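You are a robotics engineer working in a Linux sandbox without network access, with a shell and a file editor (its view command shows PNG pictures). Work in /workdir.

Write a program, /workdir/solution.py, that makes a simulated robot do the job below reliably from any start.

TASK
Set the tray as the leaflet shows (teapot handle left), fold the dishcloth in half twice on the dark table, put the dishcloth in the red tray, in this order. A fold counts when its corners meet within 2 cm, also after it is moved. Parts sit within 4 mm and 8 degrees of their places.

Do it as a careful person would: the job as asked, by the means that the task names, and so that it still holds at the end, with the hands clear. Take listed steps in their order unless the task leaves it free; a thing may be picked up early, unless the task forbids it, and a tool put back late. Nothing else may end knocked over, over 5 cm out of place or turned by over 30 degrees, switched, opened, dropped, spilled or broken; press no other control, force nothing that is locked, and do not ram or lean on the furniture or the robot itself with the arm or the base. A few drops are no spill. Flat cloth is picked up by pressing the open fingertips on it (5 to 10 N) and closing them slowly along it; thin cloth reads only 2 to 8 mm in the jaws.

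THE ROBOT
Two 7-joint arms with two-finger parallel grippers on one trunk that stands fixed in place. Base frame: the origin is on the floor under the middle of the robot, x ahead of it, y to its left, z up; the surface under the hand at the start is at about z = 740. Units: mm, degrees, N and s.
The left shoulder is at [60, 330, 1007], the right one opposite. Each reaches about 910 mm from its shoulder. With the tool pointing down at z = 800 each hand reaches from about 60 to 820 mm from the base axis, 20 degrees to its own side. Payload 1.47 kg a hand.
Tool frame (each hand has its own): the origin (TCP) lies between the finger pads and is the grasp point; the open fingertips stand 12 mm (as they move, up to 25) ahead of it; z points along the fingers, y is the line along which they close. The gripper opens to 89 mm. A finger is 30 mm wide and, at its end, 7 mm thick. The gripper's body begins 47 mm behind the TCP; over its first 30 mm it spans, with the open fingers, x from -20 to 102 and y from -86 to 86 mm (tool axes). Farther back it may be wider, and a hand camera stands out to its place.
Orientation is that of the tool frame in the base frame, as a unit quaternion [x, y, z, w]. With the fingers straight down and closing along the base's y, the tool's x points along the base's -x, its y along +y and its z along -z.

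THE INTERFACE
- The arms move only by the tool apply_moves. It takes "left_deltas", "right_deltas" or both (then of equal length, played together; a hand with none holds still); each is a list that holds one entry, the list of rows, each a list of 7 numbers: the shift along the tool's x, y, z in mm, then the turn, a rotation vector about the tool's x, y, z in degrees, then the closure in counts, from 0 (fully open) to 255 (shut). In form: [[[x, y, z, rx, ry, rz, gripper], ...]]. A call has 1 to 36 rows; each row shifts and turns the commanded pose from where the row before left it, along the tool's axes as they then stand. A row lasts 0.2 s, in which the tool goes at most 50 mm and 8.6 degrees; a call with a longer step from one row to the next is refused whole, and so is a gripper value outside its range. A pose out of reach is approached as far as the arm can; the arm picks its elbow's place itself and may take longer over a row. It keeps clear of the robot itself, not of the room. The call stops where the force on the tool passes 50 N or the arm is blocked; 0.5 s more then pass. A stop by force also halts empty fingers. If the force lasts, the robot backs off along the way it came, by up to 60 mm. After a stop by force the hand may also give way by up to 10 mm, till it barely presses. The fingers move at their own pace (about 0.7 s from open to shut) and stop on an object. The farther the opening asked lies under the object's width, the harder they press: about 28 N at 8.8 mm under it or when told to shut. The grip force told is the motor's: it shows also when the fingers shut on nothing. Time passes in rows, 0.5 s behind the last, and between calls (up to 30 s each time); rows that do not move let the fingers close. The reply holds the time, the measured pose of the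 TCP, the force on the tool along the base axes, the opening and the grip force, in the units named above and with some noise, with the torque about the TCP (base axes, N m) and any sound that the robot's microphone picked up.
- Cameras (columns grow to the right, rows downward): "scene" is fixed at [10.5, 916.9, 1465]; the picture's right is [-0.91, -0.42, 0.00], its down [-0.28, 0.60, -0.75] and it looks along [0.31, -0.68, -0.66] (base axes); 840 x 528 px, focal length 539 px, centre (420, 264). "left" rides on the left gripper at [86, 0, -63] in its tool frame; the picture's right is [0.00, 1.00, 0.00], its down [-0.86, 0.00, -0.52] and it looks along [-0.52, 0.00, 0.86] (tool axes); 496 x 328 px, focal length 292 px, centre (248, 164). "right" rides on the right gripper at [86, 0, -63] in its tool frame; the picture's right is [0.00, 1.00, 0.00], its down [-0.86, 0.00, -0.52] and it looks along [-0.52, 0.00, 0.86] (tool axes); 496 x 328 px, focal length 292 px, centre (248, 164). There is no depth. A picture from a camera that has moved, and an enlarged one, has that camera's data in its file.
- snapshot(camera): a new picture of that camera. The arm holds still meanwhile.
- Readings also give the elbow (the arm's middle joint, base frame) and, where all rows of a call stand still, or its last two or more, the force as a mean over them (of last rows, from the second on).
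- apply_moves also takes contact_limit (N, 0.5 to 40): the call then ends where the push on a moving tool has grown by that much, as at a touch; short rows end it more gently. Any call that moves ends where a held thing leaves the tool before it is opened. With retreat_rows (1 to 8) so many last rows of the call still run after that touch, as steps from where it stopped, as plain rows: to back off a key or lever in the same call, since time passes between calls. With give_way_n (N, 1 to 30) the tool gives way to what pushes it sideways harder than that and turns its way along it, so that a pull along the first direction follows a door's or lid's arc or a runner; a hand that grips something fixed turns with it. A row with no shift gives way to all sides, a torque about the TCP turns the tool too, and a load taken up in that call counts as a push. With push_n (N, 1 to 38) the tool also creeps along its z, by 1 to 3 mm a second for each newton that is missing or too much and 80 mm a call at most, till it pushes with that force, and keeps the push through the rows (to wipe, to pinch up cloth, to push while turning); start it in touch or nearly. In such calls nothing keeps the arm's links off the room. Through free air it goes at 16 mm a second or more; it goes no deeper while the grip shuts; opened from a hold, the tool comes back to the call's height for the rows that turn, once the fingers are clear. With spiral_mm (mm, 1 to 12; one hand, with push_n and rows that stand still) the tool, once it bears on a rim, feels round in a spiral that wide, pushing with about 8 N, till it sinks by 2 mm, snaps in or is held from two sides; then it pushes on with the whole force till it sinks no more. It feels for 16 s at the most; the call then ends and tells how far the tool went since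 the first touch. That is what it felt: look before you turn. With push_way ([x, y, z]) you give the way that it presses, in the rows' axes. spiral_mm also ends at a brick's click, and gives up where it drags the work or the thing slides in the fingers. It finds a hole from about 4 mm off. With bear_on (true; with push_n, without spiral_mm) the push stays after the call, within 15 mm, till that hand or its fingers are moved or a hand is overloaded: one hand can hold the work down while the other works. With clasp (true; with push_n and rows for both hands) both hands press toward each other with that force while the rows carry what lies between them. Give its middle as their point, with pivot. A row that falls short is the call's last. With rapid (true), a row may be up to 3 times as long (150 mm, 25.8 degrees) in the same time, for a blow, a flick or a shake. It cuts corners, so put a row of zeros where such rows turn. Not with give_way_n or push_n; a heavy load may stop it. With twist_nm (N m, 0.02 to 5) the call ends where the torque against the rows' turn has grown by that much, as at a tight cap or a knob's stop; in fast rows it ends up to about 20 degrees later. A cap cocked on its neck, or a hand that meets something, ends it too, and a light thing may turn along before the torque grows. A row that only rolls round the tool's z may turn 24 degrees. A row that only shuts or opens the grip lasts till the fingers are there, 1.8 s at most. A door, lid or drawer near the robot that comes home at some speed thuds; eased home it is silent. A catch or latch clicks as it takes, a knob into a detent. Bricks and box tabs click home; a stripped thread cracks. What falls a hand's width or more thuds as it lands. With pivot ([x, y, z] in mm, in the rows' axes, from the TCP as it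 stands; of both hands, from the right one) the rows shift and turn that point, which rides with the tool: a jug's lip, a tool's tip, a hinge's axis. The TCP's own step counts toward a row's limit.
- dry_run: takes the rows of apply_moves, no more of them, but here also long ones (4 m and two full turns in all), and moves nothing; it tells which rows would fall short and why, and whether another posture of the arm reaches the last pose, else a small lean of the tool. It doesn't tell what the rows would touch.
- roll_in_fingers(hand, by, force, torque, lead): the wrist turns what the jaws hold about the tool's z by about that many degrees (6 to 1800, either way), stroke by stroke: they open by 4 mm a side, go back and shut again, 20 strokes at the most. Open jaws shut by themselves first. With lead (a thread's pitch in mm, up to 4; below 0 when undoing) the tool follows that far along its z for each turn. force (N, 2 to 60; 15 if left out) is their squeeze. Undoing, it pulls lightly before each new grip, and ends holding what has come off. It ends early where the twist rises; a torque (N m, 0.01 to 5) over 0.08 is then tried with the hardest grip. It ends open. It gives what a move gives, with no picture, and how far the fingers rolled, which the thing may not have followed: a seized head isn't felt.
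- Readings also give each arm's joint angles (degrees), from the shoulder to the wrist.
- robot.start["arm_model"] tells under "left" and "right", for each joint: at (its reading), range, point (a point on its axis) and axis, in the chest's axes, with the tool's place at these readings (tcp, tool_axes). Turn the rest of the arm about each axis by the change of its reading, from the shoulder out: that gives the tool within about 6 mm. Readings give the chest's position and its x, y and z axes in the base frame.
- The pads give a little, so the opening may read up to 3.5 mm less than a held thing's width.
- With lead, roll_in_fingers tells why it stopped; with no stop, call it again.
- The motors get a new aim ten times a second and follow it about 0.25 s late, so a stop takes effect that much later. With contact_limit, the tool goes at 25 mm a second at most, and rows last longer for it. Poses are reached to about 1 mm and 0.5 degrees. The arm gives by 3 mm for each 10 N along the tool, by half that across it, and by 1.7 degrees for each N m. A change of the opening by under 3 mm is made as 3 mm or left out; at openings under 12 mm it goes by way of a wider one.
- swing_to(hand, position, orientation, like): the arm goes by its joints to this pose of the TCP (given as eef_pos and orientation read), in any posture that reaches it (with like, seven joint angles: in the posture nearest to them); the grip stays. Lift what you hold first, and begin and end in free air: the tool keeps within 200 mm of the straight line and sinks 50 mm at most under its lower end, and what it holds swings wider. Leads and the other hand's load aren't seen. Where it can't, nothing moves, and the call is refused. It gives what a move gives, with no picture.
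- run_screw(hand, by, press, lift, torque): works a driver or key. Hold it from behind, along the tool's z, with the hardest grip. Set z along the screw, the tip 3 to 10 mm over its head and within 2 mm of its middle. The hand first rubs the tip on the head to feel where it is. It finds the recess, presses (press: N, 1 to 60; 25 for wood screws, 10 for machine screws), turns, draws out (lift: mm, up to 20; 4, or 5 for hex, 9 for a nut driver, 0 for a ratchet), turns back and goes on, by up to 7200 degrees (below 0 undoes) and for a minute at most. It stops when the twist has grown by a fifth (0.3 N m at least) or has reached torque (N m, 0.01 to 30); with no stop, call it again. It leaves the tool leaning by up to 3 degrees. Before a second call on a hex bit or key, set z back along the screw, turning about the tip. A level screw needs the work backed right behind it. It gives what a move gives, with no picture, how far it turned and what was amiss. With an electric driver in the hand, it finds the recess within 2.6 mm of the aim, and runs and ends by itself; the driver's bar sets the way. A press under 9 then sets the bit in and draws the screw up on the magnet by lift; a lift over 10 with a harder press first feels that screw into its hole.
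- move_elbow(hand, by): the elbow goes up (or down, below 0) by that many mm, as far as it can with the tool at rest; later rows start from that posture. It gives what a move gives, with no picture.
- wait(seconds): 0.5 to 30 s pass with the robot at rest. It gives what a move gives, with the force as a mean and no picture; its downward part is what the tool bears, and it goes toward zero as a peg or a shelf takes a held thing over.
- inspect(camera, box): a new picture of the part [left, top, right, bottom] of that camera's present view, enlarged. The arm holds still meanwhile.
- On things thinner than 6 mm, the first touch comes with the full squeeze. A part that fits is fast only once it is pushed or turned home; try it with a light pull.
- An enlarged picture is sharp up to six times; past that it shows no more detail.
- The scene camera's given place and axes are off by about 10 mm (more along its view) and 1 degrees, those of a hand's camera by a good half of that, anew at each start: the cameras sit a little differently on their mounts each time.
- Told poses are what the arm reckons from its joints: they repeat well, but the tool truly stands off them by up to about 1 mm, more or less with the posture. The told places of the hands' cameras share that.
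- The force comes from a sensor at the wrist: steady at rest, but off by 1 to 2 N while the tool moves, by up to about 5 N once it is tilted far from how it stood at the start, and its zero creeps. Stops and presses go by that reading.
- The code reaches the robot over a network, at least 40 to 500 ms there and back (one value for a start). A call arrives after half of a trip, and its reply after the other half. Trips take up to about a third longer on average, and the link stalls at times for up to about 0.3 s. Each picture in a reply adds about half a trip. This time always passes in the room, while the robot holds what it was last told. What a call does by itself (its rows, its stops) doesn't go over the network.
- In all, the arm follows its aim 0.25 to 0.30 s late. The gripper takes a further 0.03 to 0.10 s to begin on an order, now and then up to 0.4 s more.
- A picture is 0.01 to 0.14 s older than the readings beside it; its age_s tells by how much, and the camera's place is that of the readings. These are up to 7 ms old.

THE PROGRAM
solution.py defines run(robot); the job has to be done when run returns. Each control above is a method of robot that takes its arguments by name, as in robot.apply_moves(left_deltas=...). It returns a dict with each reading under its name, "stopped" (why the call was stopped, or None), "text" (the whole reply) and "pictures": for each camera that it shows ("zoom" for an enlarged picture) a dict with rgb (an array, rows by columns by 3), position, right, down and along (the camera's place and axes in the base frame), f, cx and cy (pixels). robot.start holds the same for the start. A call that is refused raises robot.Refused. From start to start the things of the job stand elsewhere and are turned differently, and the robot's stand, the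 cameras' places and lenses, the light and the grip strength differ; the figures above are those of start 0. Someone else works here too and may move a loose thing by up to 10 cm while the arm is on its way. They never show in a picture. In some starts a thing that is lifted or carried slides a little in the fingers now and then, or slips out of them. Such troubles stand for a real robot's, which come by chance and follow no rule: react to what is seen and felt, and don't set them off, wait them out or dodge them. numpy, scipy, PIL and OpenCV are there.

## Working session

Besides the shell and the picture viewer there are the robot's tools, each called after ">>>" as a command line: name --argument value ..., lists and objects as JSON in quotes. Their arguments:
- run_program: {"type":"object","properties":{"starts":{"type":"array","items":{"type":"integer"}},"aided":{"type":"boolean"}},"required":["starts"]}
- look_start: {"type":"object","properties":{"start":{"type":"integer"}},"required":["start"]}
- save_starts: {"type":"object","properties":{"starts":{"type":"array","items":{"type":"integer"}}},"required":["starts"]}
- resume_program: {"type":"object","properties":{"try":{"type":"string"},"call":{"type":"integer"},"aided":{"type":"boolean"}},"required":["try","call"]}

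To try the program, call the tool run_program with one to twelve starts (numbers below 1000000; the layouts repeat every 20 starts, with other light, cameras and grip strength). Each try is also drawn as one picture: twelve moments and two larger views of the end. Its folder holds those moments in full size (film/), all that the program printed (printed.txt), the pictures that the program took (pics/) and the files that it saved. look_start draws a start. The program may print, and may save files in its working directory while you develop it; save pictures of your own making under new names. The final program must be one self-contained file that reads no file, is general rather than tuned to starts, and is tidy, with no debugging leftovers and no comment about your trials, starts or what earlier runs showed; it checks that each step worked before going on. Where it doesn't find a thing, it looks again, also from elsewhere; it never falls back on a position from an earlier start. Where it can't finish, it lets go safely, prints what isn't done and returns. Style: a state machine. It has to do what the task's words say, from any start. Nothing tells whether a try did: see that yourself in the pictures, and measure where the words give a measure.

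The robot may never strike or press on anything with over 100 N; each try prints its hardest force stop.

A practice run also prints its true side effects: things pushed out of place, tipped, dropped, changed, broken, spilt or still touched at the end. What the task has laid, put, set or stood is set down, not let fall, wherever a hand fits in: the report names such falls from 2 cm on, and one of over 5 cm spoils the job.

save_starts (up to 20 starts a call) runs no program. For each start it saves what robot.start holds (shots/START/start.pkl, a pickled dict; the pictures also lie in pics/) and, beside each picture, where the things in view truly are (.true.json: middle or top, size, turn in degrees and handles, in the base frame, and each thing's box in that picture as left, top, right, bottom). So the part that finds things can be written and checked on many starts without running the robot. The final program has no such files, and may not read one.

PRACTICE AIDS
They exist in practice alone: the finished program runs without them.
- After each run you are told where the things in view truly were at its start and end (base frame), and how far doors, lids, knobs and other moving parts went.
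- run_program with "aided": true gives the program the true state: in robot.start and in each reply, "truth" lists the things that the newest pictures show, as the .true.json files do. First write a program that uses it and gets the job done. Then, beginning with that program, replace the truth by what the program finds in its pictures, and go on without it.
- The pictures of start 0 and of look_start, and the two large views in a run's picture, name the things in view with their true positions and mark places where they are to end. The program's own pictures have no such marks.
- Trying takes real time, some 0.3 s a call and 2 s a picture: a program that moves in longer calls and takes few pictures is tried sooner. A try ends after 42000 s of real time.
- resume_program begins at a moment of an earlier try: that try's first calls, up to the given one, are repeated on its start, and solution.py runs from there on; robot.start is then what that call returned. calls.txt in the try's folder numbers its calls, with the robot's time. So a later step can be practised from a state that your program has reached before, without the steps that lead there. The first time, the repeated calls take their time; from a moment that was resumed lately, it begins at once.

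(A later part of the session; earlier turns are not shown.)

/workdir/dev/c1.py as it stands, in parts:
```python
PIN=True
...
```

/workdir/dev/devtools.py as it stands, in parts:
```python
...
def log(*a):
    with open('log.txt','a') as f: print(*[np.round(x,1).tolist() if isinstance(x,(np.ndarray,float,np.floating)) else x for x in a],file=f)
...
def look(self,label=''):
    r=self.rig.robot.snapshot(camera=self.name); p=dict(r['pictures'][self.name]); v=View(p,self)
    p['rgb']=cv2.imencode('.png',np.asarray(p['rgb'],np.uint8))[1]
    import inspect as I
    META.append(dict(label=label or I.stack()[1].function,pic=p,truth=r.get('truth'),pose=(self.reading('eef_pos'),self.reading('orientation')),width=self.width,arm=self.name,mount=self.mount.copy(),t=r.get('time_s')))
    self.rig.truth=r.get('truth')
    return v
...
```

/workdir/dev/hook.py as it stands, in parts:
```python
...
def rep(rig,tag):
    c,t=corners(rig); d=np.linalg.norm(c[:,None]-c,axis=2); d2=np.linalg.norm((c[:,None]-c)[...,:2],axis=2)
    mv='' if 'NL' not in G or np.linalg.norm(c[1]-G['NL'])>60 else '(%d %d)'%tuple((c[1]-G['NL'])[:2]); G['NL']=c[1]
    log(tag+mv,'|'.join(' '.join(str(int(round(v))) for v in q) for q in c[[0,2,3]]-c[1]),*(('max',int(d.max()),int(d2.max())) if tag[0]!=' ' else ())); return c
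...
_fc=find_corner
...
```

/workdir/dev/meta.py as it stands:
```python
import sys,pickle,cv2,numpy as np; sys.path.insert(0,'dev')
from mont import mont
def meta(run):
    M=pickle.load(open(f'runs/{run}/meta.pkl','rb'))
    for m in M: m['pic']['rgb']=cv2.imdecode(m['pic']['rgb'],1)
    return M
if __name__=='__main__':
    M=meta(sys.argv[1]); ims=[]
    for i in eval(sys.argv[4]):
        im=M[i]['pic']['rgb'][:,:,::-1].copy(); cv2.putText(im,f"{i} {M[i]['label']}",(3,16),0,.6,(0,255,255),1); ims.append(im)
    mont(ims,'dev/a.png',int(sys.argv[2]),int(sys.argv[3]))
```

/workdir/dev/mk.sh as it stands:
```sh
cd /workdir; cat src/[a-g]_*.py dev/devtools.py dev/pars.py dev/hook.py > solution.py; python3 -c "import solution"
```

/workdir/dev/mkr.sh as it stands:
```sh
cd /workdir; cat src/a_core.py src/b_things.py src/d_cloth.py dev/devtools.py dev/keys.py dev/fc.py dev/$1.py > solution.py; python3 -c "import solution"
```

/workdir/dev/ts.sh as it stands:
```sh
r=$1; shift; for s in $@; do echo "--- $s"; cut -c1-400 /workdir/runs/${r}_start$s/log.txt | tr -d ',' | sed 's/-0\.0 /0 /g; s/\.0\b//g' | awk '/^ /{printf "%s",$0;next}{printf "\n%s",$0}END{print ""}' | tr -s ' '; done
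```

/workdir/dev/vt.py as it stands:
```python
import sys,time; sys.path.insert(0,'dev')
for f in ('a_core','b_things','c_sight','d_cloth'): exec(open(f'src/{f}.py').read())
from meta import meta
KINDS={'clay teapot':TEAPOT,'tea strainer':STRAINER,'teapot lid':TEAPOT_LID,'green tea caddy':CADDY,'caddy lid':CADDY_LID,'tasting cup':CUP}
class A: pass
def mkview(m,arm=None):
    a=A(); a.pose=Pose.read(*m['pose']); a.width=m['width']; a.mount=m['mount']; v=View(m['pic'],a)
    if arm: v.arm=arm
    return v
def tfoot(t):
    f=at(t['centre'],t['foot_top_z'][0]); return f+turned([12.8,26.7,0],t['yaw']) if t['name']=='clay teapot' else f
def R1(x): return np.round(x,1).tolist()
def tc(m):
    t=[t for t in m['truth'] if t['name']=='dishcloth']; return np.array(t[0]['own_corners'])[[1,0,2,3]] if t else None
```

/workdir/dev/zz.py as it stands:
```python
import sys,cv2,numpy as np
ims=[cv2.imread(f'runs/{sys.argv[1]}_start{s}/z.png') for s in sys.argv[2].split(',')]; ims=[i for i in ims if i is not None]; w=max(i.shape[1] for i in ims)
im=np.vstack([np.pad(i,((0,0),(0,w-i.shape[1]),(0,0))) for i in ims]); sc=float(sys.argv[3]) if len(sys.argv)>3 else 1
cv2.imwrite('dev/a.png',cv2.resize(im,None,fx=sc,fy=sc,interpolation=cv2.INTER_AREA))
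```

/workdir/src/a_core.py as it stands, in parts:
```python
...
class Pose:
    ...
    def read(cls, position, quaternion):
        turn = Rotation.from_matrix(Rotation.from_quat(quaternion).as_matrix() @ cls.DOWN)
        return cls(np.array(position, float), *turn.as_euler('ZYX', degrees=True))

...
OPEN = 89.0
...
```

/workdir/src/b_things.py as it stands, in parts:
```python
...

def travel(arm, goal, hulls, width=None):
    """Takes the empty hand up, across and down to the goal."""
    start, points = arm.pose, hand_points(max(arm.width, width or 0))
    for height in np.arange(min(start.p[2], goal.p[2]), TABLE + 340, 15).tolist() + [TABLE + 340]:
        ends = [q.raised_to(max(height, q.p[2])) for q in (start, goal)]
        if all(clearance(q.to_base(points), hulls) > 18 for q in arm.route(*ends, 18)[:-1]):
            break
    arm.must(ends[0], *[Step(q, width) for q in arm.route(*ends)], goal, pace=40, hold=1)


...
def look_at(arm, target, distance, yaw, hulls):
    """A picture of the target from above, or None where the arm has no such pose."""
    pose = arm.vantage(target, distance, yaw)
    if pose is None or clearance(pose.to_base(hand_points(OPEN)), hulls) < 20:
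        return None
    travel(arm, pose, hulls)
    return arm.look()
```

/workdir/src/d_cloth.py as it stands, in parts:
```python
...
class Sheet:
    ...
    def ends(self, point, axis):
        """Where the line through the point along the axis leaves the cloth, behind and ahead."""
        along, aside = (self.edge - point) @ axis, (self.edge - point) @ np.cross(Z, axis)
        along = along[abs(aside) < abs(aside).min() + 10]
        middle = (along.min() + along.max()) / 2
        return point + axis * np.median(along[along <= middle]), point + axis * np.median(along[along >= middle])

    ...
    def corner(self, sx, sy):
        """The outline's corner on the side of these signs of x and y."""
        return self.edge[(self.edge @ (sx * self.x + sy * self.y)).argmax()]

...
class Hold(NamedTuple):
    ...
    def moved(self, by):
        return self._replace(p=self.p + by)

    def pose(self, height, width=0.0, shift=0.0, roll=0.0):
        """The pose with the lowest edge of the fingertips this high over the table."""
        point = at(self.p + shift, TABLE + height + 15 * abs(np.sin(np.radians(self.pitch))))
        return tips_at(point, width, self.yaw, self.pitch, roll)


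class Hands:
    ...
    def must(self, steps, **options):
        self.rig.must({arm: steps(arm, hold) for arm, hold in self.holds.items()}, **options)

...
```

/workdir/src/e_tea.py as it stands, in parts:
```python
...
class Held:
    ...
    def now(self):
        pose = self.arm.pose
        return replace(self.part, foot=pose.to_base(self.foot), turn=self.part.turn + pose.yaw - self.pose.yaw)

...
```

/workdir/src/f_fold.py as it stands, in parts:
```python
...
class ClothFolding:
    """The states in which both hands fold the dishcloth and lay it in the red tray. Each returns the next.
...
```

>>> run_program --starts '[126,129,131,132,133,134]' --aided true

```text
start 126: the program ran to its end; ended at 653 s after 346 calls; force stops 0; side effects: none; picture: runs/055_start126/film.png
truly, at the start (base frame, mm): clay teapot middle [293.0, 293.0, 772.0], turned 0.0 degrees; tea strainer middle [292.0, 444.0, 758.0], turned -4.0 degrees; teapot lid middle [262.0, 75.0, 756.0], turned -103.0 degrees; green tea caddy middle [349.0, 152.0, 775.0], turned 77.0 degrees; caddy lid middle [274.0, 165.0, 750.0], turned 89.0 degrees; tasting cup middle [631.0, 499.0, 765.0], turned -167.0 degrees; tasting cup middle [472.0, 522.0, 765.0], turned 70.0 degrees; tasting cup middle [381.0, 528.0, 765.0], turned -154.0 degrees; tasting cup middle [420.0, 424.0, 765.0], turned 22.0 degrees; dishcloth middle [378.0, -126.0, 741.0], its own corners [[189.0, -3.0, 741.0], [217.0, -275.0, 741.0], [559.0, -244.0, 741.0], [530.0, 28.0, 742.0]], 100% lying open; dark table top [530.0, 0.0, 740.0], turned -90.0 degrees; towel basket top [400.0, -400.0, 745.0], turned -90.0 degrees; red end cap middle [400.0, 785.0, 753.0], turned 90.0 degrees; red end cap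 middle [400.0, 840.0, 753.0], turned 90.0 degrees; orange offer flag middle [480.0, 800.0, 773.0], turned -90.0 degrees; spacer tube middle [430.0, 910.0, 766.0], turned 90.0 degrees
truly, at the end (base frame, mm): clay teapot middle [532.0, 271.0, 780.0], turned 178.0 degrees; tea strainer middle [519.0, 245.0, 796.0], turned -34.0 degrees; teapot lid middle [519.0, 245.0, 823.0], turned -14.0 degrees; green tea caddy middle [525.0, 136.0, 783.0], turned 42.0 degrees; caddy lid middle [526.0, 136.0, 814.0], turned 105.0 degrees; tasting cup middle [434.0, 321.0, 773.0], turned 173.0 degrees; tasting cup middle [433.0, 193.0, 773.0], turned -60.0 degrees; tasting cup middle [433.0, 257.0, 773.0], turned -54.0 degrees; tasting cup middle [432.0, 129.0, 773.0], turned -18.0 degrees; dishcloth middle [387.0, -116.0, 742.0], its own corners [[301.0, 27.0, 743.0], [301.0, -247.0, 741.0], [309.0, -250.0, 741.0], [310.0, 21.0, 741.0]], 52% lying open; dark table top [530.0, 0.0, 740.0], turned -90.0 degrees; towel basket top [400.0, -400.0, 745.0], turned -90.0 degrees; red tray middle [400.0, -400.0, 755.0], turned -90.0 degrees; bamboo tea tray middle [485.0, 225.0, 748.0], turned -90.0 degrees; tea tray leaflet middle [701.0, 209.0, 873.0], turned -87.0 degrees
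carry: a move did not get through (stopped in row 6 (left hand): the held thing left the tool; the commanded pose is now the measured one)
check_double: the dishcloth was not seen whole
check_double: the dishcloth was not seen whole
check_double: the dishcloth was not seen whole
check_double: the dishcloth was not seen whole
check_double: the dishcloth was not seen whole
check_double: the dishcloth was not seen whole
check_double: the dishcloth was not seen whole
Not done: the first fold's corners do not meet; the second fold's corners do not meet; the dishcloth is not in the red tray.

start 129: the program ran to its end; ended at 509 s after 268 calls; force stops 0; side effects: none; picture: runs/055_start129/film.png
truly, at the start (base frame, mm): clay teapot middle [340.0, 283.0, 772.0], turned -3.0 degrees; tea strainer middle [321.0, 150.0, 758.0], turned 110.0 degrees; teapot lid middle [314.0, 62.0, 756.0], turned 93.0 degrees; green tea caddy middle [405.0, 152.0, 775.0], turned 87.0 degrees; caddy lid middle [400.0, 66.0, 750.0], turned 94.0 degrees; tasting cup middle [390.0, 400.0, 765.0], turned 94.0 degrees; tasting cup middle [598.0, 442.0, 765.0], turned -101.0 degrees; tasting cup middle [514.0, 423.0, 765.0], turned -13.0 degrees; tasting cup middle [469.0, 545.0, 765.0], turned -31.0 degrees; dishcloth middle [436.0, -135.0, 741.0], its own corners [[254.0, 0.0, 741.0], [266.0, -273.0, 741.0], [609.0, -264.0, 741.0], [597.0, 9.0, 742.0]], 100% lying open; dark table top [580.0, 0.0, 740.0], turned -90.0 degrees; towel basket top [450.0, -400.0, 745.0], turned -90.0 degrees; bamboo tea tray middle [535.0, 225.0, 748.0], turned -90.0 degrees; red tray middle [450.0, -400.0, 755.0], turned -90.0 degrees
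truly, at the end (base frame, mm): clay teapot middle [588.0, 298.0, 780.0], turned 177.0 degrees; tea strainer middle [574.0, 271.0, 796.0], turned 127.0 degrees; teapot lid middle [574.0, 271.0, 823.0], turned 176.0 degrees; green tea caddy middle [577.0, 164.0, 783.0], turned 76.0 degrees; caddy lid middle [577.0, 164.0, 814.0], turned 82.0 degrees; tasting cup middle [484.0, 159.0, 773.0], turned 53.0 degrees; tasting cup middle [488.0, 287.0, 773.0], turned -143.0 degrees; tasting cup middle [486.0, 222.0, 773.0], turned -125.0 degrees; tasting cup middle [489.0, 350.0, 773.0], turned 28.0 degrees; dishcloth middle [451.0, -386.0, 751.0], its own corners [[371.0, -310.0, 747.0], [361.0, -336.0, 758.0], [363.0, -351.0, 762.0], [384.0, -311.0, 746.0]], 27% lying open; dark table top [580.0, 0.0, 740.0], turned -90.0 degrees; towel basket top [450.0, -400.0, 745.0], turned -90.0 degrees; red tray middle [450.0, -400.0, 755.0], turned -90.0 degrees; bamboo tea tray middle [539.0, 253.0, 748.0], turned -92.0 degrees
Not done: the second fold's corners do not meet.

start 131: the program ran to its end; ended at 461 s after 263 calls; force stops 0; side effects: none; picture: runs/055_start131/film.png
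truly, at the start (base frame, mm): clay teapot middle [415.0, 356.0, 772.0], turned -3.0 degrees; tea strainer middle [331.0, 190.0, 758.0], turned 95.0 degrees; teapot lid middle [345.0, 109.0, 756.0], turned 84.0 degrees; green tea caddy middle [442.0, 223.0, 775.0], turned 100.0 degrees; caddy lid middle [576.0, 94.0, 750.0], turned 160.0 degrees; tasting cup middle [613.0, 477.0, 765.0], turned -10.0 degrees; tasting cup middle [518.0, 539.0, 765.0], turned 152.0 degrees; tasting cup middle [681.0, 586.0, 765.0], turned -40.0 degrees; tasting cup middle [411.0, 516.0, 765.0], turned 85.0 degrees; dishcloth middle [469.0, -90.0, 741.0], its own corners [[296.0, 56.0, 741.0], [292.0, -218.0, 741.0], [634.0, -228.0, 741.0], [638.0, 45.0, 742.0]], 100% lying open; dark table top [630.0, 50.0, 740.0], turned -90.0 degrees; towel basket top [500.0, -350.0, 745.0], turned -90.0 degrees; bamboo tea tray middle [585.0, 275.0, 748.0], turned -90.0 degrees; red tray middle [500.0, -350.0, 755.0], turned -90.0 degrees
truly, at the end (base frame, mm): tasting cup middle [533.0, 180.0, 773.0], turned -47.0 degrees; dishcloth middle [498.0, -345.0, 754.0], its own corners [[404.0, -299.0, 748.0], [408.0, -294.0, 757.0], [408.0, -307.0, 758.0], [421.0, -295.0, 746.0]], 25% lying open; towel basket top [500.0, -350.0, 745.0], turned -90.0 degrees; red tray middle [500.0, -350.0, 755.0], turned -90.0 degrees; bamboo tea tray middle [585.0, 275.0, 748.0], turned -90.0 degrees
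Done.

start 132: the program ran to its end; ended at 760 s after 355 calls; force stops 0; side effects: none; picture: runs/055_start132/film.png
truly, at the start (base frame, mm): clay teapot middle [309.0, 374.0, 772.0], turned -1.0 degrees; tea strainer middle [246.0, 189.0, 758.0], turned 69.0 degrees; teapot lid middle [267.0, 101.0, 756.0], turned 89.0 degrees; green tea caddy middle [342.0, 191.0, 775.0], turned 100.0 degrees; caddy lid middle [350.0, 109.0, 750.0], turned 85.0 degrees; tasting cup middle [265.0, 505.0, 765.0], turned 41.0 degrees; tasting cup middle [435.0, 468.0, 765.0], turned 103.0 degrees; tasting cup middle [453.0, 573.0, 765.0], turned -117.0 degrees; tasting cup middle [639.0, 484.0, 765.0], turned 52.0 degrees; dishcloth middle [370.0, -79.0, 741.0], its own corners [[199.0, 69.0, 741.0], [191.0, -205.0, 741.0], [533.0, -221.0, 741.0], [541.0, 53.0, 742.0]], 100% lying open; dark table top [530.0, 50.0, 740.0], turned -90.0 degrees; bamboo tea tray middle [485.0, 275.0, 748.0], turned -90.0 degrees; tea tray leaflet middle [752.0, 202.0, 873.0], turned -87.0 degrees; red tray middle [400.0, -350.0, 755.0], turned -90.0 degrees
truly, at the end (base frame, mm): clay teapot middle [535.0, 321.0, 780.0], turned 174.0 degrees; tea strainer middle [519.0, 295.0, 796.0], turned 105.0 degrees; teapot lid middle [519.0, 295.0, 823.0], turned 172.0 degrees; green tea caddy middle [526.0, 187.0, 783.0], turned 90.0 degrees; caddy lid middle [526.0, 187.0, 814.0], turned 82.0 degrees; tasting cup middle [432.0, 243.0, 773.0], turned -99.0 degrees; tasting cup middle [433.0, 180.0, 773.0], turned 62.0 degrees; tasting cup middle [433.0, 307.0, 773.0], turned -18.0 degrees; tasting cup middle [432.0, 372.0, 773.0], turned 52.0 degrees; dishcloth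 middle [387.0, -63.0, 742.0], its own corners [[301.0, 78.0, 743.0], [302.0, -196.0, 743.0], [305.0, -196.0, 741.0], [313.0, 77.0, 741.0]], 53% lying open; dark table top [530.0, 50.0, 740.0], turned -90.0 degrees; towel basket top [400.0, -350.0, 745.0], turned -90.0 degrees; bamboo tea tray middle [485.0, 275.0, 748.0], turned -90.0 degrees; red tray middle [400.0, -350.0, 755.0], turned -90.0 degrees; tea tray leaflet middle [752.0, 202.0, 873.0], turned -87.0 degrees
grip: the teapot is not where it was
check_double: the dishcloth was not seen whole
check_double: the dishcloth was not seen whole
check_double: the dishcloth was not seen whole
check_double: the dishcloth was not seen whole
check_double: the dishcloth was not seen whole
check_double: the dishcloth was not seen whole
check_double: the dishcloth was not seen whole
Not done: the first fold's corners do not meet; the second fold's corners do not meet; the dishcloth is not in the red tray.

start 133: the program ran to its end; ended at 484 s after 279 calls; force stops 0; side effects: none; picture: runs/055_start133/film.png
truly, at the start (base frame, mm): clay teapot middle [390.0, 189.0, 772.0], turned 8.0 degrees; tea strainer middle [340.0, 51.0, 758.0], turned 86.0 degrees; teapot lid middle [352.0, -31.0, 756.0], turned 77.0 degrees; green tea caddy middle [459.0, 329.0, 775.0], turned 45.0 degrees; caddy lid middle [443.0, -57.0, 750.0], turned 99.0 degrees; tasting cup middle [448.0, 44.0, 765.0], turned -40.0 degrees; tasting cup middle [720.0, 437.0, 765.0], turned 57.0 degrees; tasting cup middle [565.0, 303.0, 765.0], turned 85.0 degrees; tasting cup middle [360.0, 340.0, 765.0], turned -176.0 degrees; dishcloth middle [511.0, -225.0, 741.0], its own corners [[339.0, -79.0, 741.0], [333.0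, -352.0, 741.0], [676.0, -365.0, 741.0], [681.0, -92.0, 742.0]], 100% lying open; dark table top [630.0, -100.0, 740.0], turned -90.0 degrees; towel basket top [500.0, -500.0, 745.0], turned -90.0 degrees; bamboo tea tray middle [585.0, 125.0, 748.0], turned -90.0 degrees; red tray middle [500.0, -500.0, 755.0], turned -90.0 degrees
truly, at the end (base frame, mm): clay teapot middle [637.0, 175.0, 780.0], turned 178.0 degrees; teapot lid middle [623.0, 149.0, 823.0], turned 105.0 degrees; green tea caddy middle [627.0, 40.0, 783.0], turned -16.0 degrees; caddy lid middle [627.0, 41.0, 814.0], turned 128.0 degrees; tasting cup middle [534.0, 36.0, 773.0], turned -35.0 degrees; tasting cup middle [539.0, 227.0, 773.0], turned 135.0 degrees; tasting cup middle [537.0, 99.0, 773.0], turned -17.0 degrees; tasting cup middle [538.0, 164.0, 773.0], turned 132.0 degrees; dishcloth middle [503.0, -487.0, 752.0], its own corners [[419.0, -431.0, 748.0], [421.0, -417.0, 746.0], [422.0, -431.0, 752.0], [430.0, -434.0, 746.0]], 25% lying open; dark table top [630.0, -100.0, 740.0], turned -90.0 degrees; towel basket top [500.0, -500.0, 745.0], turned -90.0 degrees; red tray middle [500.0, -500.0, 755.0], turned -90.0 degrees; red end cap middle [500.0, 685.0, 753.0], turned 90.0 degrees; orange offer flag middle [580.0, 700.0, 773.0], turned -90.0 degrees; red end cap middle [500.0, 740.0, 753.0], turned 90.0 degrees; bamboo tea tray middle [589.0, 130.0, 748.0], turned -92.0 degrees
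Done.

start 134: the program ran to its end; ended at 525 s after 297 calls; force stops 0; side effects: none; picture: runs/055_start134/film.png
truly, at the start (base frame, mm): clay teapot middle [271.0, 303.0, 772.0], turned 4.0 degrees; tea strainer middle [247.0, 175.0, 758.0], turned 94.0 degrees; teapot lid middle [251.0, 65.0, 756.0], turned 104.0 degrees; green tea caddy middle [336.0, 170.0, 775.0], turned 93.0 degrees; caddy lid middle [352.0, 73.0, 750.0], turned 79.0 degrees; tasting cup middle [304.0, 457.0, 765.0], turned 5.0 degrees; tasting cup middle [396.0, 458.0, 765.0], turned 99.0 degrees; tasting cup middle [493.0, 534.0, 765.0], turned 172.0 degrees; tasting cup middle [624.0, 448.0, 765.0], turned 69.0 degrees; dishcloth middle [389.0, -141.0, 741.0], its own corners [[216.0, 5.0, 741.0], [211.0, -268.0, 741.0], [554.0, -279.0, 741.0], [559.0, -6.0, 742.0]], 100% lying open; dark table top [530.0, 0.0, 740.0], turned -90.0 degrees; towel basket top [400.0, -400.0, 745.0], turned -90.0 degrees; bamboo tea tray middle [485.0, 225.0, 748.0], turned -90.0 degrees; tea tray leaflet middle [719.0, 121.0, 873.0], turned -100.0 degrees
truly, at the end (base frame, mm): clay teapot middle [533.0, 272.0, 780.0], turned -180.0 degrees; tea strainer middle [520.0, 245.0, 796.0], turned 125.0 degrees; teapot lid middle [520.0, 245.0, 823.0], turned 174.0 degrees; green tea caddy middle [526.0, 137.0, 783.0], turned 83.0 degrees; caddy lid middle [526.0, 137.0, 814.0], turned 69.0 degrees; tasting cup middle [433.0, 192.0, 773.0], turned -125.0 degrees; tasting cup middle [434.0, 129.0, 773.0], turned 47.0 degrees; tasting cup middle [432.0, 322.0, 773.0], turned -128.0 degrees; tasting cup middle [432.0, 257.0, 773.0], turned 9.0 degrees; dishcloth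 middle [400.0, -379.0, 751.0], its own corners [[326.0, -306.0, 764.0], [327.0, -308.0, 765.0], [334.0, -322.0, 759.0], [336.0, -306.0, 759.0]], 26% lying open; dark table top [530.0, 0.0, 740.0], turned -90.0 degrees; towel basket top [400.0, -400.0, 745.0], turned -90.0 degrees; red tray middle [400.0, -400.0, 755.0], turned -90.0 degrees; bamboo tea tray middle [485.0, 225.0, 748.0], turned -90.0 degrees
check: the teapot does not sit in its place
Done.
```

```bash
cd /workdir && sh dev/ts.sh 055 126 129 131 132 133 134; python3 dev/zz.py 055 126,129,131,132,133,134 .8
```

```text
--- 126

PAR False
TROUBLE carry a move did not get through (stopped in row 6 (left hand): the held thing left the tool; th 162 pic 29 39.4 88.9 [-0.3 0.6 0 0]
TEA 380 [1 4 0 0 7 0 0 0 0] [0.7 0.9 2.3]
TROUBLE check_double the dishcloth was not seen whole 460 pic 83 24.6 24.6 [352.9 280.8]
TROUBLE check_double the dishcloth was not seen whole 492 pic 90 24.6 24.6 [175 283]
TROUBLE check_double the dishcloth was not seen whole 523 pic 97 24.6 24.6 [175 283]
TROUBLE check_double the dishcloth was not seen whole 554 pic 104 24.6 24.6 [176.1 282.2]
TROUBLE check_double the dishcloth was not seen whole 585 pic 111 24.6 24.6 [174 282]
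TROUBLE check_double the dishcloth was not seen whole 616 pic 118 24.6 24.6 [175 282]
TROUBLE check_double the dishcloth was not seen whole 647 pic 125 24.6 24.6 [175 282]
--- 129

PAR False
TEA 310 [0 3 0 0 8 0 0 0 0] [0.9 1.5 2]
e1 [-7 2 -10 4] [175 283] w 6.4 11.6 cor 0 10 e1 cor 5 17 e1 cor 7 17 e1 cor 6 17 e1 down -8 -64 12|-1 -64 8|9 -4 -2 sw1(-2 0) -5 -16 10|-1 -21 9|10 -4 -2
STACK(1 -1) -6 -16 8|-2 -24 13|9 -4 -2 max 27 24 size [176 141] stag [3 17] 2 0 w 12.5 6.4
_TRAY -10 -26 11|-8 -41 15|13 -1 -1 max 47 45 size [195 139] stag [11 33] 1 1
--- 131

PAR False
TEA 285 [0 3 1 0 0 0 0 0 0] [0.8 1.5 3]
e1 [-6 2 -12 2] [176 280] w 4.7 4.3 cor 2 -4 e1 cor 2 2 e2 cor 2 4 e1 cor 2 4 e1 down(10 10) 3 -50 16|8 -50 10|11 -3 -2 sw1(0 0) 5 -3 12|6 -10 9|11 -3 -1
STACK(0 -1) 5 -2 11|7 -11 11|12 -3 -1 max 17 13 size [178 137] stag [-5 9] 2 0 w 11.7 5.9
_TRAY 4 5 9|4 -8 10|17 4 -2 max 21 17 size [175 139] stag [-1 9] 2 1
--- 132

PAR False
TROUBLE grip the teapot is not where it was 75 pic 13 84.8 88.7 [56.6 71.5 0 3 0]
off cup [-1.7 2.6 0 0]
TEA 442 [2 4 0 0 7 5 5 0 5 5 0 5 0 5 0] [0.9 2.8 2.2]
TROUBLE check_double the dishcloth was not seen whole 541 pic 83 24.5 25.2 [358.3 285.1]
TROUBLE check_double the dishcloth was not seen whole 576 pic 90 24.5 25.2 [180.8 285.9]
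TROUBLE check_double the dishcloth was not seen whole 611 pic 97 24.5 25.2 [180.6 285.8]
TROUBLE check_double the dishcloth was not seen whole 646 pic 104 24.5 25.2 [180.3 285.6]
TROUBLE check_double the dishcloth was not seen whole 681 pic 111 24.5 25.2 [180.6 285.1]
TROUBLE check_double the dishcloth was not seen whole 716 pic 118 24.5 25.2 [180.4 285.4]
TROUBLE check_double the dishcloth was not seen whole 751 pic 125 24.5 25.2 [180.6 285.9]
--- 133

PAR True
TEA 298 [0 4 0 0 0 0 0 0 0] [0.9 1.1 3]
e1 [-7 1 -13 2] [176 278] w 6.5 4.2 cor 5 3 e0 cor 5 8 e1 cor 6 10 e1 cor 6 10 e1 down(30 38) -1 -56 26|5 -72 4|13 -3 -2 sw1(0 0) -1 2 2|5 -35 34|12 -3 -2
STACK(0 1) 0 5 0|5 -5 5|13 -4 -2 max 15 15 size [175 142] stag [-5 6] 2 0 w 0 9.5
_TRAY 2 14 -2|3 0 4|11 -3 -2 max 19 19 size [182 136] stag [-1 11] 2 1
--- 134

PAR False
TROUBLE check the teapot does not sit in its place 89 pic 16 76.4 88.9 [1.6 -0.9 0 1 0]
slide cup 45 [0 0 -6] err [0.3 0.4 0.4 1]
TEA 329 [2 1 4 0 0 8 0 0 0 0] [0.9 1.5 3.3]
e1 [-6 4 -10 5] [176 284] w 6.5 4.2 cor 10 0 e1 cor 7 5 e1 cor 8 7 e1 cor 7 6 e1 down(39 24) -4 -52 16|6 -53 9|10 -5 -2 sw1(-7 -1) 1 -6 9|23 -3 10|10 -3 -2
STACK(-1 -1) 2 -7 10|19 -9 9|11 -3 -2 max 22 21 size [175 141] stag [-14 7] 2 0 w 11.8 10.6
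_TRAY 1 -2 1|8 -16 -5|10 0 -5 max 18 17 size [175 138] stag [-5 18] 2 1
```

```bash
cd /workdir && python3 - <<'E'
exec(open('dev/vt.py').read())
for r in ('055_start129','055_start133'):
    last=None
    for i,m in enumerate(meta(r)):
        t=[t['centre'] for t in m['truth'] if t['name']=='bamboo tea tray']
        if t and t!=last: print(r,i,m['label'],m['t'],t, 'prev seen',last and j); last=t
        if t: j=i,m['label']
M=meta('055_start126'); ims=[]
for i in (80,81,82):
    v=mkview(M[i]); print(R1(v.pose.p),R1([v.pose.yaw,v.pose.pitch,v.pose.roll]))
    ims.append(cv2.resize((v.rgb*(.5+.5*v.clear[...,None]))[:,:,::-1].astype(np.uint8),(330,218)))
cv2.imwrite('dev/b.png',np.hstack(ims))
E
python3 dev/zz.py 055 129,131,133,134 .8
```

```text
055_start129 1 look_at None [[535.0, 225.0, 748.0]] prev seen None
055_start129 69 look_at None [[539.0, 253.0, 748.0]] prev seen (68, 'turn_over')
055_start133 1 look_at None [[585.0, 125.0, 748.0]] prev seen None
055_start133 71 look_at None [[589.0, 130.0, 748.0]] prev seen (70, 'turn_over')
[326.7, -117.9, 988.4] [179.9, 22.8, -0.1]
[358.7, -66.3, 1038.5] [120.1, 23.4, 0.1]
[358.2, -162.3, 1087.8] [-120.2, 22.9, -0.0]
```

View /workdir/dev/b.png

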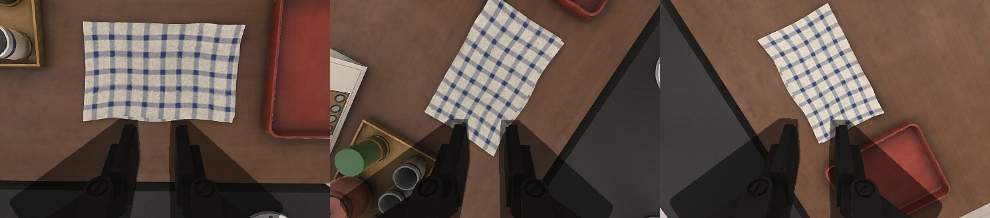

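View /workdir/dev/a.png

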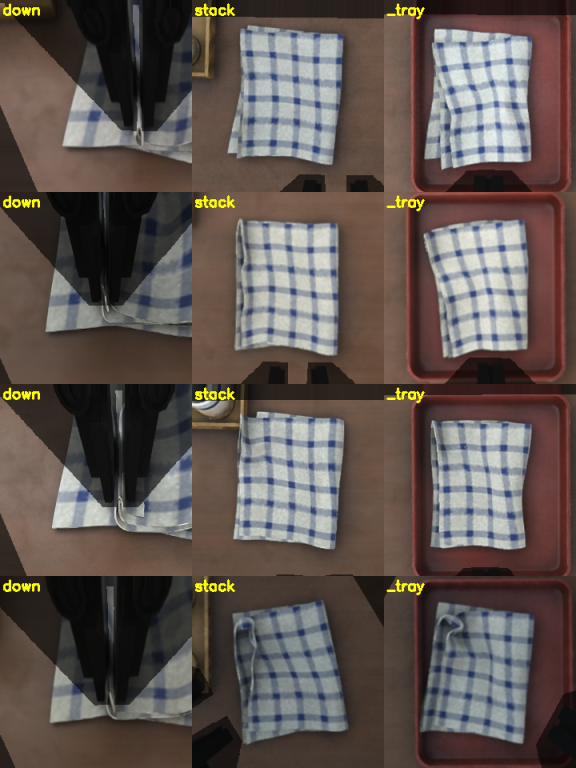

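```bash
cd /workdir && python3 - <<'E'
p='src/b_things.py'; s=open(p).read()
s=s.replace("    travel(arm, pose, hulls)\n    return arm.look()","    travel(arm, pose, hulls, OPEN)\n    return arm.look()")
s=s.replace("def travel(arm, goal, hulls, width=None):","def travel(arm, goal, hulls, width):").replace("max(arm.width, width or 0)","max(arm.width, width)")
open(p,'w').write(s)
E
cat > dev/pars.py <<'E'
CLOTH_ONLY=False
PARS=[dict(PIN=True)]
def turn_over(self):
    sheet, hands = self.sheet, self.hands
    x, y, starts = sheet.x, sheet.y, hands.holds
    hands.holds = {arm: hold._replace(p=sheet.ends(hold.p, y)[1] - y * self.LANDING - x) for arm, hold in starts.items()}
    first={self.left:sheet.corner(-1,1),self.right:sheet.corner(1,1)}; now=dict(first); base=dict(hands.holds)
    def see(tag):
        for arm,s in ((self.left,-1),(self.right,1)):
            c=_fc(arm.look(),now[arm],s*x,y)
            if c is None: tag+='?'
            else: now[arm]=c
        log(' '+tag+':%d %d/%d'%tuple(np.round([(now[self.left]-first[self.left])@x,*[(now[a]-first[a])@y for a in first]])))
    hands.must(lambda arm, hold: [starts[arm].pose(25, 0, y * 15), starts[arm].pose(48, 0, y * 45), hold.pose(48, 0, -y * 42)],pace=12,hold=2); see('a')
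    for h in (48,38,30,24,18,13):
        hands.must(lambda arm, hold: [hold.pose(h)],pace=10,hold=2); see(str(h))
    rep(self.rig,'  ')
    for k in range(2):
        dx=np.mean([(now[a]-first[a])@x for a in first])
        hands.must(lambda arm, hold: [hold.pose(40)],pace=10,hold=2); see('up')
        hands.holds={a:base[a].moved(y*np.clip((now[a]-first[a])@y,-25,25)+x*dx) for a in base} if 0 else {a:base[a].moved(y*np.clip(low[a],-25,25)+x*dx) for a in base} if k else hands.holds
        hands.must(lambda arm, hold: [hold.pose(40)],pace=10,hold=2); see('sh')
        hands.must(lambda arm, hold: [hold.pose(13)],pace=10,hold=2); see('dn')
        low={a:(now[a]-first[a])@y for a in first}
    return self.smooth
ClothFolding.turn_over=turn_over
E
sh dev/mk.sh
```

```text
(no output)
```

>>> run_program --starts '[126,129,131,132,133,134]' --aided true

```text
start 126: the program ran to its end; ended at 528 s after 307 calls; force stops 0; side effects: none; picture: runs/056_start126/film.png
truly, at the start (base frame, mm): clay teapot middle [293.0, 293.0, 772.0], turned 0.0 degrees; tea strainer middle [292.0, 444.0, 758.0], turned -4.0 degrees; teapot lid middle [262.0, 75.0, 756.0], turned -103.0 degrees; green tea caddy middle [349.0, 152.0, 775.0], turned 77.0 degrees; caddy lid middle [274.0, 165.0, 750.0], turned 89.0 degrees; tasting cup middle [631.0, 499.0, 765.0], turned -167.0 degrees; tasting cup middle [472.0, 522.0, 765.0], turned 70.0 degrees; tasting cup middle [381.0, 528.0, 765.0], turned -154.0 degrees; tasting cup middle [420.0, 424.0, 765.0], turned 22.0 degrees; dishcloth middle [378.0, -126.0, 741.0], its own corners [[189.0, -3.0, 741.0], [217.0, -275.0, 741.0], [559.0, -244.0, 741.0], [530.0, 28.0, 742.0]], 100% lying open; dark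 table top [530.0, 0.0, 740.0], turned -90.0 degrees; towel basket top [400.0, -400.0, 745.0], turned -90.0 degrees; red end cap middle [400.0, 785.0, 753.0], turned 90.0 degrees; red end cap middle [400.0, 840.0, 753.0], turned 90.0 degrees; orange offer flag middle [480.0, 800.0, 773.0], turned -90.0 degrees; spacer tube middle [430.0, 910.0, 766.0], turned 90.0 degrees
truly, at the end (base frame, mm): clay teapot middle [533.0, 271.0, 780.0], turned 179.0 degrees; teapot lid middle [519.0, 244.0, 823.0], turned -14.0 degrees; green tea caddy middle [526.0, 136.0, 783.0], turned 45.0 degrees; caddy lid middle [526.0, 136.0, 814.0], turned 106.0 degrees; tasting cup middle [433.0, 321.0, 773.0], turned -176.0 degrees; tasting cup middle [433.0, 194.0, 773.0], turned -49.0 degrees; tasting cup middle [432.0, 257.0, 773.0], turned 127.0 degrees; tasting cup middle [432.0, 129.0, 773.0], turned -19.0 degrees; dishcloth middle [401.0, -390.0, 752.0], its own corners [[320.0, -328.0, 747.0], [327.0, -314.0, 759.0], [327.0, -332.0, 762.0], [331.0, -330.0, 746.0]], 27% lying open; dark table top [530.0, 0.0, 740.0], turned -90.0 degrees; towel basket top [400.0, -400.0, 745.0], turned -90.0 degrees; red tray middle [400.0, -400.0, 755.0], turned -90.0 degrees; bamboo tea tray middle [485.0, 225.0, 748.0], turned -90.0 degrees; tea tray leaflet middle [701.0, 209.0, 873.0], turned -87.0 degrees
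Done.

start 129: the program ran to its end; ended at 691 s after 376 calls; force stops 0; side effects: none; picture: runs/056_start129/film.png
truly, at the start (base frame, mm): clay teapot middle [340.0, 283.0, 772.0], turned -3.0 degrees; tea strainer middle [321.0, 150.0, 758.0], turned 110.0 degrees; teapot lid middle [314.0, 62.0, 756.0], turned 93.0 degrees; green tea caddy middle [405.0, 152.0, 775.0], turned 87.0 degrees; caddy lid middle [400.0, 66.0, 750.0], turned 94.0 degrees; tasting cup middle [390.0, 400.0, 765.0], turned 94.0 degrees; tasting cup middle [598.0, 442.0, 765.0], turned -101.0 degrees; tasting cup middle [514.0, 423.0, 765.0], turned -13.0 degrees; tasting cup middle [469.0, 545.0, 765.0], turned -31.0 degrees; dishcloth middle [436.0, -135.0, 741.0], its own corners [[254.0, 0.0, 741.0], [266.0, -273.0, 741.0], [609.0, -264.0, 741.0], [597.0, 9.0, 742.0]], 100% lying open; dark table top [580.0, 0.0, 740.0], turned -90.0 degrees; towel basket top [450.0, -400.0, 745.0], turned -90.0 degrees; bamboo tea tray middle [535.0, 225.0, 748.0], turned -90.0 degrees; red tray middle [450.0, -400.0, 755.0], turned -90.0 degrees
truly, at the end (base frame, mm): clay teapot middle [582.0, 272.0, 780.0], turned 178.0 degrees; tea strainer middle [569.0, 245.0, 796.0], turned 128.0 degrees; teapot lid middle [569.0, 246.0, 823.0], turned 173.0 degrees; green tea caddy middle [576.0, 137.0, 783.0], turned 77.0 degrees; caddy lid middle [576.0, 137.0, 814.0], turned 83.0 degrees; tasting cup middle [484.0, 129.0, 773.0], turned 54.0 degrees; tasting cup middle [483.0, 257.0, 773.0], turned 23.0 degrees; tasting cup middle [483.0, 193.0, 773.0], turned -130.0 degrees; tasting cup middle [483.0, 321.0, 773.0], turned 30.0 degrees; dishcloth middle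 [454.0, -386.0, 753.0], its own corners [[370.0, -323.0, 748.0], [379.0, -307.0, 750.0], [374.0, -330.0, 756.0], [381.0, -331.0, 746.0]], 26% lying open; dark table top [580.0, 0.0, 740.0], turned -90.0 degrees; towel basket top [450.0, -400.0, 745.0], turned -90.0 degrees; red tray middle [450.0, -400.0, 755.0], turned -90.0 degrees; bamboo tea tray middle [535.0, 225.0, 748.0], turned -90.0 degrees
carry: a move did not get through (stopped in row 5 (left hand): the held thing left the tool; the commanded pose is now the measured one)
take_edge: the fingers did not get both plies of the dishcloth
take_edge: the fingers did not get both plies of the dishcloth
Not done: the second fold's corners do not meet.

start 131: the program ran to its end; ended at 492 s after 303 calls; force stops 0; side effects: none; picture: runs/056_start131/film.png
truly, at the start (base frame, mm): clay teapot middle [415.0, 356.0, 772.0], turned -3.0 degrees; tea strainer middle [331.0, 190.0, 758.0], turned 95.0 degrees; teapot lid middle [345.0, 109.0, 756.0], turned 84.0 degrees; green tea caddy middle [442.0, 223.0, 775.0], turned 100.0 degrees; caddy lid middle [576.0, 94.0, 750.0], turned 160.0 degrees; tasting cup middle [613.0, 477.0, 765.0], turned -10.0 degrees; tasting cup middle [518.0, 539.0, 765.0], turned 152.0 degrees; tasting cup middle [681.0, 586.0, 765.0], turned -40.0 degrees; tasting cup middle [411.0, 516.0, 765.0], turned 85.0 degrees; dishcloth middle [469.0, -90.0, 741.0], its own corners [[296.0, 56.0, 741.0], [292.0, -218.0, 741.0], [634.0, -228.0, 741.0], [638.0, 45.0, 742.0]], 100% lying open; dark table top [630.0, 50.0, 740.0], turned -90.0 degrees; towel basket top [500.0, -350.0, 745.0], turned -90.0 degrees; bamboo tea tray middle [585.0, 275.0, 748.0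], turned -90.0 degrees; red tray middle [500.0, -350.0, 755.0], turned -90.0 degrees
truly, at the end (base frame, mm): tasting cup middle [534.0, 179.0, 773.0], turned -49.0 degrees; dishcloth middle [507.0, -333.0, 751.0], its own corners [[425.0, -275.0, 748.0], [433.0, -256.0, 760.0], [432.0, -260.0, 756.0], [436.0, -279.0, 746.0]], 29% lying open; towel basket top [500.0, -350.0, 745.0], turned -90.0 degrees; red tray middle [500.0, -350.0, 755.0], turned -90.0 degrees; bamboo tea tray middle [585.0, 275.0, 748.0], turned -90.0 degrees
Done.

start 132: the program ran to its end; ended at 714 s after 371 calls; force stops 0; side effects: none; picture: runs/056_start132/film.png
truly, at the start (base frame, mm): clay teapot middle [309.0, 374.0, 772.0], turned -1.0 degrees; tea strainer middle [246.0, 189.0, 758.0], turned 69.0 degrees; teapot lid middle [267.0, 101.0, 756.0], turned 89.0 degrees; green tea caddy middle [342.0, 191.0, 775.0], turned 100.0 degrees; caddy lid middle [350.0, 109.0, 750.0], turned 85.0 degrees; tasting cup middle [265.0, 505.0, 765.0], turned 41.0 degrees; tasting cup middle [435.0, 468.0, 765.0], turned 103.0 degrees; tasting cup middle [453.0, 573.0, 765.0], turned -117.0 degrees; tasting cup middle [639.0, 484.0, 765.0], turned 52.0 degrees; dishcloth middle [370.0, -79.0, 741.0], its own corners [[199.0, 69.0, 741.0], [191.0, -205.0, 741.0], [533.0, -221.0, 741.0], [541.0, 53.0, 742.0]], 100% lying open; dark table top [530.0, 50.0, 740.0], turned -90.0 degrees; bamboo tea tray middle [485.0, 275.0, 748.0], turned -90.0 degrees; tea tray leaflet middle [752.0, 202.0, 873.0], turned -87.0 degrees; red tray middle [400.0, -350.0, 755.0], turned -90.0 degrees
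truly, at the end (base frame, mm): clay teapot middle [531.0, 323.0, 780.0], turned -179.0 degrees; teapot lid middle [519.0, 296.0, 823.0], turned 179.0 degrees; green tea caddy middle [526.0, 187.0, 783.0], turned 90.0 degrees; caddy lid middle [526.0, 187.0, 814.0], turned 83.0 degrees; tasting cup middle [432.0, 244.0, 773.0], turned -100.0 degrees; tasting cup middle [433.0, 179.0, 776.0], turned 58.0 degrees; tasting cup middle [434.0, 308.0, 773.0], turned -18.0 degrees; tasting cup middle [434.0, 372.0, 773.0], turned 52.0 degrees; dishcloth middle [404.0, -336.0, 752.0], its own corners [[321.0, -278.0, 747.0], [325.0, -262.0, 755.0], [329.0, -279.0, 759.0], [330.0, -281.0, 746.0]], 26% lying open; dark table top [530.0, 50.0, 740.0], turned -90.0 degrees; towel basket top [400.0, -350.0, 745.0], turned -90.0 degrees; bamboo tea tray middle [485.0, 275.0, 748.0], turned -90.0 degrees; red tray middle [400.0, -350.0, 755.0], turned -90.0 degrees; tea tray leaflet middle [752.0, 202.0, 873.0], turned -87.0 degrees
grip: the strainer is not where it was
Done.

start 133: the program ran to its end; ended at 539 s after 352 calls; force stops 0; side effects: none; picture: runs/056_start133/film.png
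truly, at the start (base frame, mm): clay teapot middle [390.0, 189.0, 772.0], turned 8.0 degrees; tea strainer middle [340.0, 51.0, 758.0], turned 86.0 degrees; teapot lid middle [352.0, -31.0, 756.0], turned 77.0 degrees; green tea caddy middle [459.0, 329.0, 775.0], turned 45.0 degrees; caddy lid middle [443.0, -57.0, 750.0], turned 99.0 degrees; tasting cup middle [448.0, 44.0, 765.0], turned -40.0 degrees; tasting cup middle [720.0, 437.0, 765.0], turned 57.0 degrees; tasting cup middle [565.0, 303.0, 765.0], turned 85.0 degrees; tasting cup middle [360.0, 340.0, 765.0], turned -176.0 degrees; dishcloth middle [511.0, -225.0, 741.0], its own corners [[339.0, -79.0, 741.0], [333.0, -352.0, 741.0], [676.0, -365.0, 741.0], [681.0, -92.0, 742.0]], 100% lying open; dark table top [630.0, -100.0, 740.0], turned -90.0 degrees; towel basket top [500.0, -500.0, 745.0], turned -90.0 degrees; bamboo tea tray middle [585.0, 125.0, 748.0], turned -90.0 degrees; red tray middle [500.0, -500.0, 755.0], turned -90.0 degrees
truly, at the end (base frame, mm): clay teapot middle [632.0, 173.0, 780.0], turned 179.0 degrees; teapot lid middle [619.0, 146.0, 823.0], turned 107.0 degrees; green tea caddy middle [627.0, 37.0, 783.0], turned -13.0 degrees; caddy lid middle [627.0, 37.0, 814.0], turned 131.0 degrees; tasting cup middle [533.0, 29.0, 773.0], turned -30.0 degrees; tasting cup middle [533.0, 220.0, 773.0], turned 137.0 degrees; tasting cup middle [535.0, 93.0, 773.0], turned -16.0 degrees; tasting cup middle [534.0, 157.0, 773.0], turned 134.0 degrees; dishcloth middle [511.0, -225.0, 741.0], its own corners [[339.0, -79.0, 741.0], [333.0, -352.0, 741.0], [676.0, -365.0, 741.0], [681.0, -92.0, 742.0]], 100% lying open; dark table top [630.0, -100.0, 740.0], turned -90.0 degrees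; towel basket top [500.0, -500.0, 745.0], turned -90.0 degrees; red tray middle [500.0, -500.0, 755.0], turned -90.0 degrees; red end cap middle [500.0, 685.0, 753.0], turned 90.0 degrees; orange offer flag middle [580.0, 700.0, 773.0], turned -90.0 degrees; red end cap middle [500.0, 740.0, 753.0], turned 90.0 degrees; bamboo tea tray middle [586.0, 125.0, 748.0], turned -90.0 degrees
grip: the caddy is not where it was
review: the caddy lid no longer sits in its place
review: the caddy lid no longer sits in its place
review: the caddy lid no longer sits in its place
review: the caddy lid no longer sits in its place
review: the teapot lid no longer sits in its place
review: the caddy lid no longer sits in its place
review: the caddy lid no longer sits in its place
Not done: the caddy lid is not set; the first fold's corners do not meet; the second fold's corners do not meet; the dishcloth is not in the red tray.

start 134: the program ran to its end; ended at 522 s after 312 calls; force stops 0; side effects: none; picture: runs/056_start134/film.png
truly, at the start (base frame, mm): clay teapot middle [271.0, 303.0, 772.0], turned 4.0 degrees; tea strainer middle [247.0, 175.0, 758.0], turned 94.0 degrees; teapot lid middle [251.0, 65.0, 756.0], turned 104.0 degrees; green tea caddy middle [336.0, 170.0, 775.0], turned 93.0 degrees; caddy lid middle [352.0, 73.0, 750.0], turned 79.0 degrees; tasting cup middle [304.0, 457.0, 765.0], turned 5.0 degrees; tasting cup middle [396.0, 458.0, 765.0], turned 99.0 degrees; tasting cup middle [493.0, 534.0, 765.0], turned 172.0 degrees; tasting cup middle [624.0, 448.0, 765.0], turned 69.0 degrees; dishcloth middle [389.0, -141.0, 741.0], its own corners [[216.0, 5.0, 741.0], [211.0, -268.0, 741.0], [554.0, -279.0, 741.0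], [559.0, -6.0, 742.0]], 100% lying open; dark table top [530.0, 0.0, 740.0], turned -90.0 degrees; towel basket top [400.0, -400.0, 745.0], turned -90.0 degrees; bamboo tea tray middle [485.0, 225.0, 748.0], turned -90.0 degrees; tea tray leaflet middle [719.0, 121.0, 873.0], turned -100.0 degrees
truly, at the end (base frame, mm): clay teapot middle [534.0, 271.0, 780.0], turned 176.0 degrees; tea strainer middle [520.0, 245.0, 796.0], turned 126.0 degrees; teapot lid middle [520.0, 245.0, 823.0], turned 176.0 degrees; green tea caddy middle [526.0, 138.0, 783.0], turned 83.0 degrees; caddy lid middle [526.0, 138.0, 814.0], turned 68.0 degrees; tasting cup middle [433.0, 193.0, 773.0], turned -125.0 degrees; tasting cup middle [433.0, 129.0, 773.0], turned 48.0 degrees; tasting cup middle [432.0, 321.0, 773.0], turned -128.0 degrees; tasting cup middle [432.0, 257.0, 773.0], turned 8.0 degrees; dishcloth middle [404.0, -380.0, 751.0], its own corners [[326.0, -309.0, 747.0], [338.0, -308.0, 759.0], [337.0, -311.0, 764.0], [338.0, -309.0, 746.0]], 26% lying open; dark table top [530.0, 0.0, 740.0], turned -90.0 degrees; towel basket top [400.0, -400.0, 745.0], turned -90.0 degrees; red tray middle [400.0, -400.0, 755.0], turned -90.0 degrees; bamboo tea tray middle [485.0, 225.0, 748.0], turned -90.0 degrees
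Done.
```

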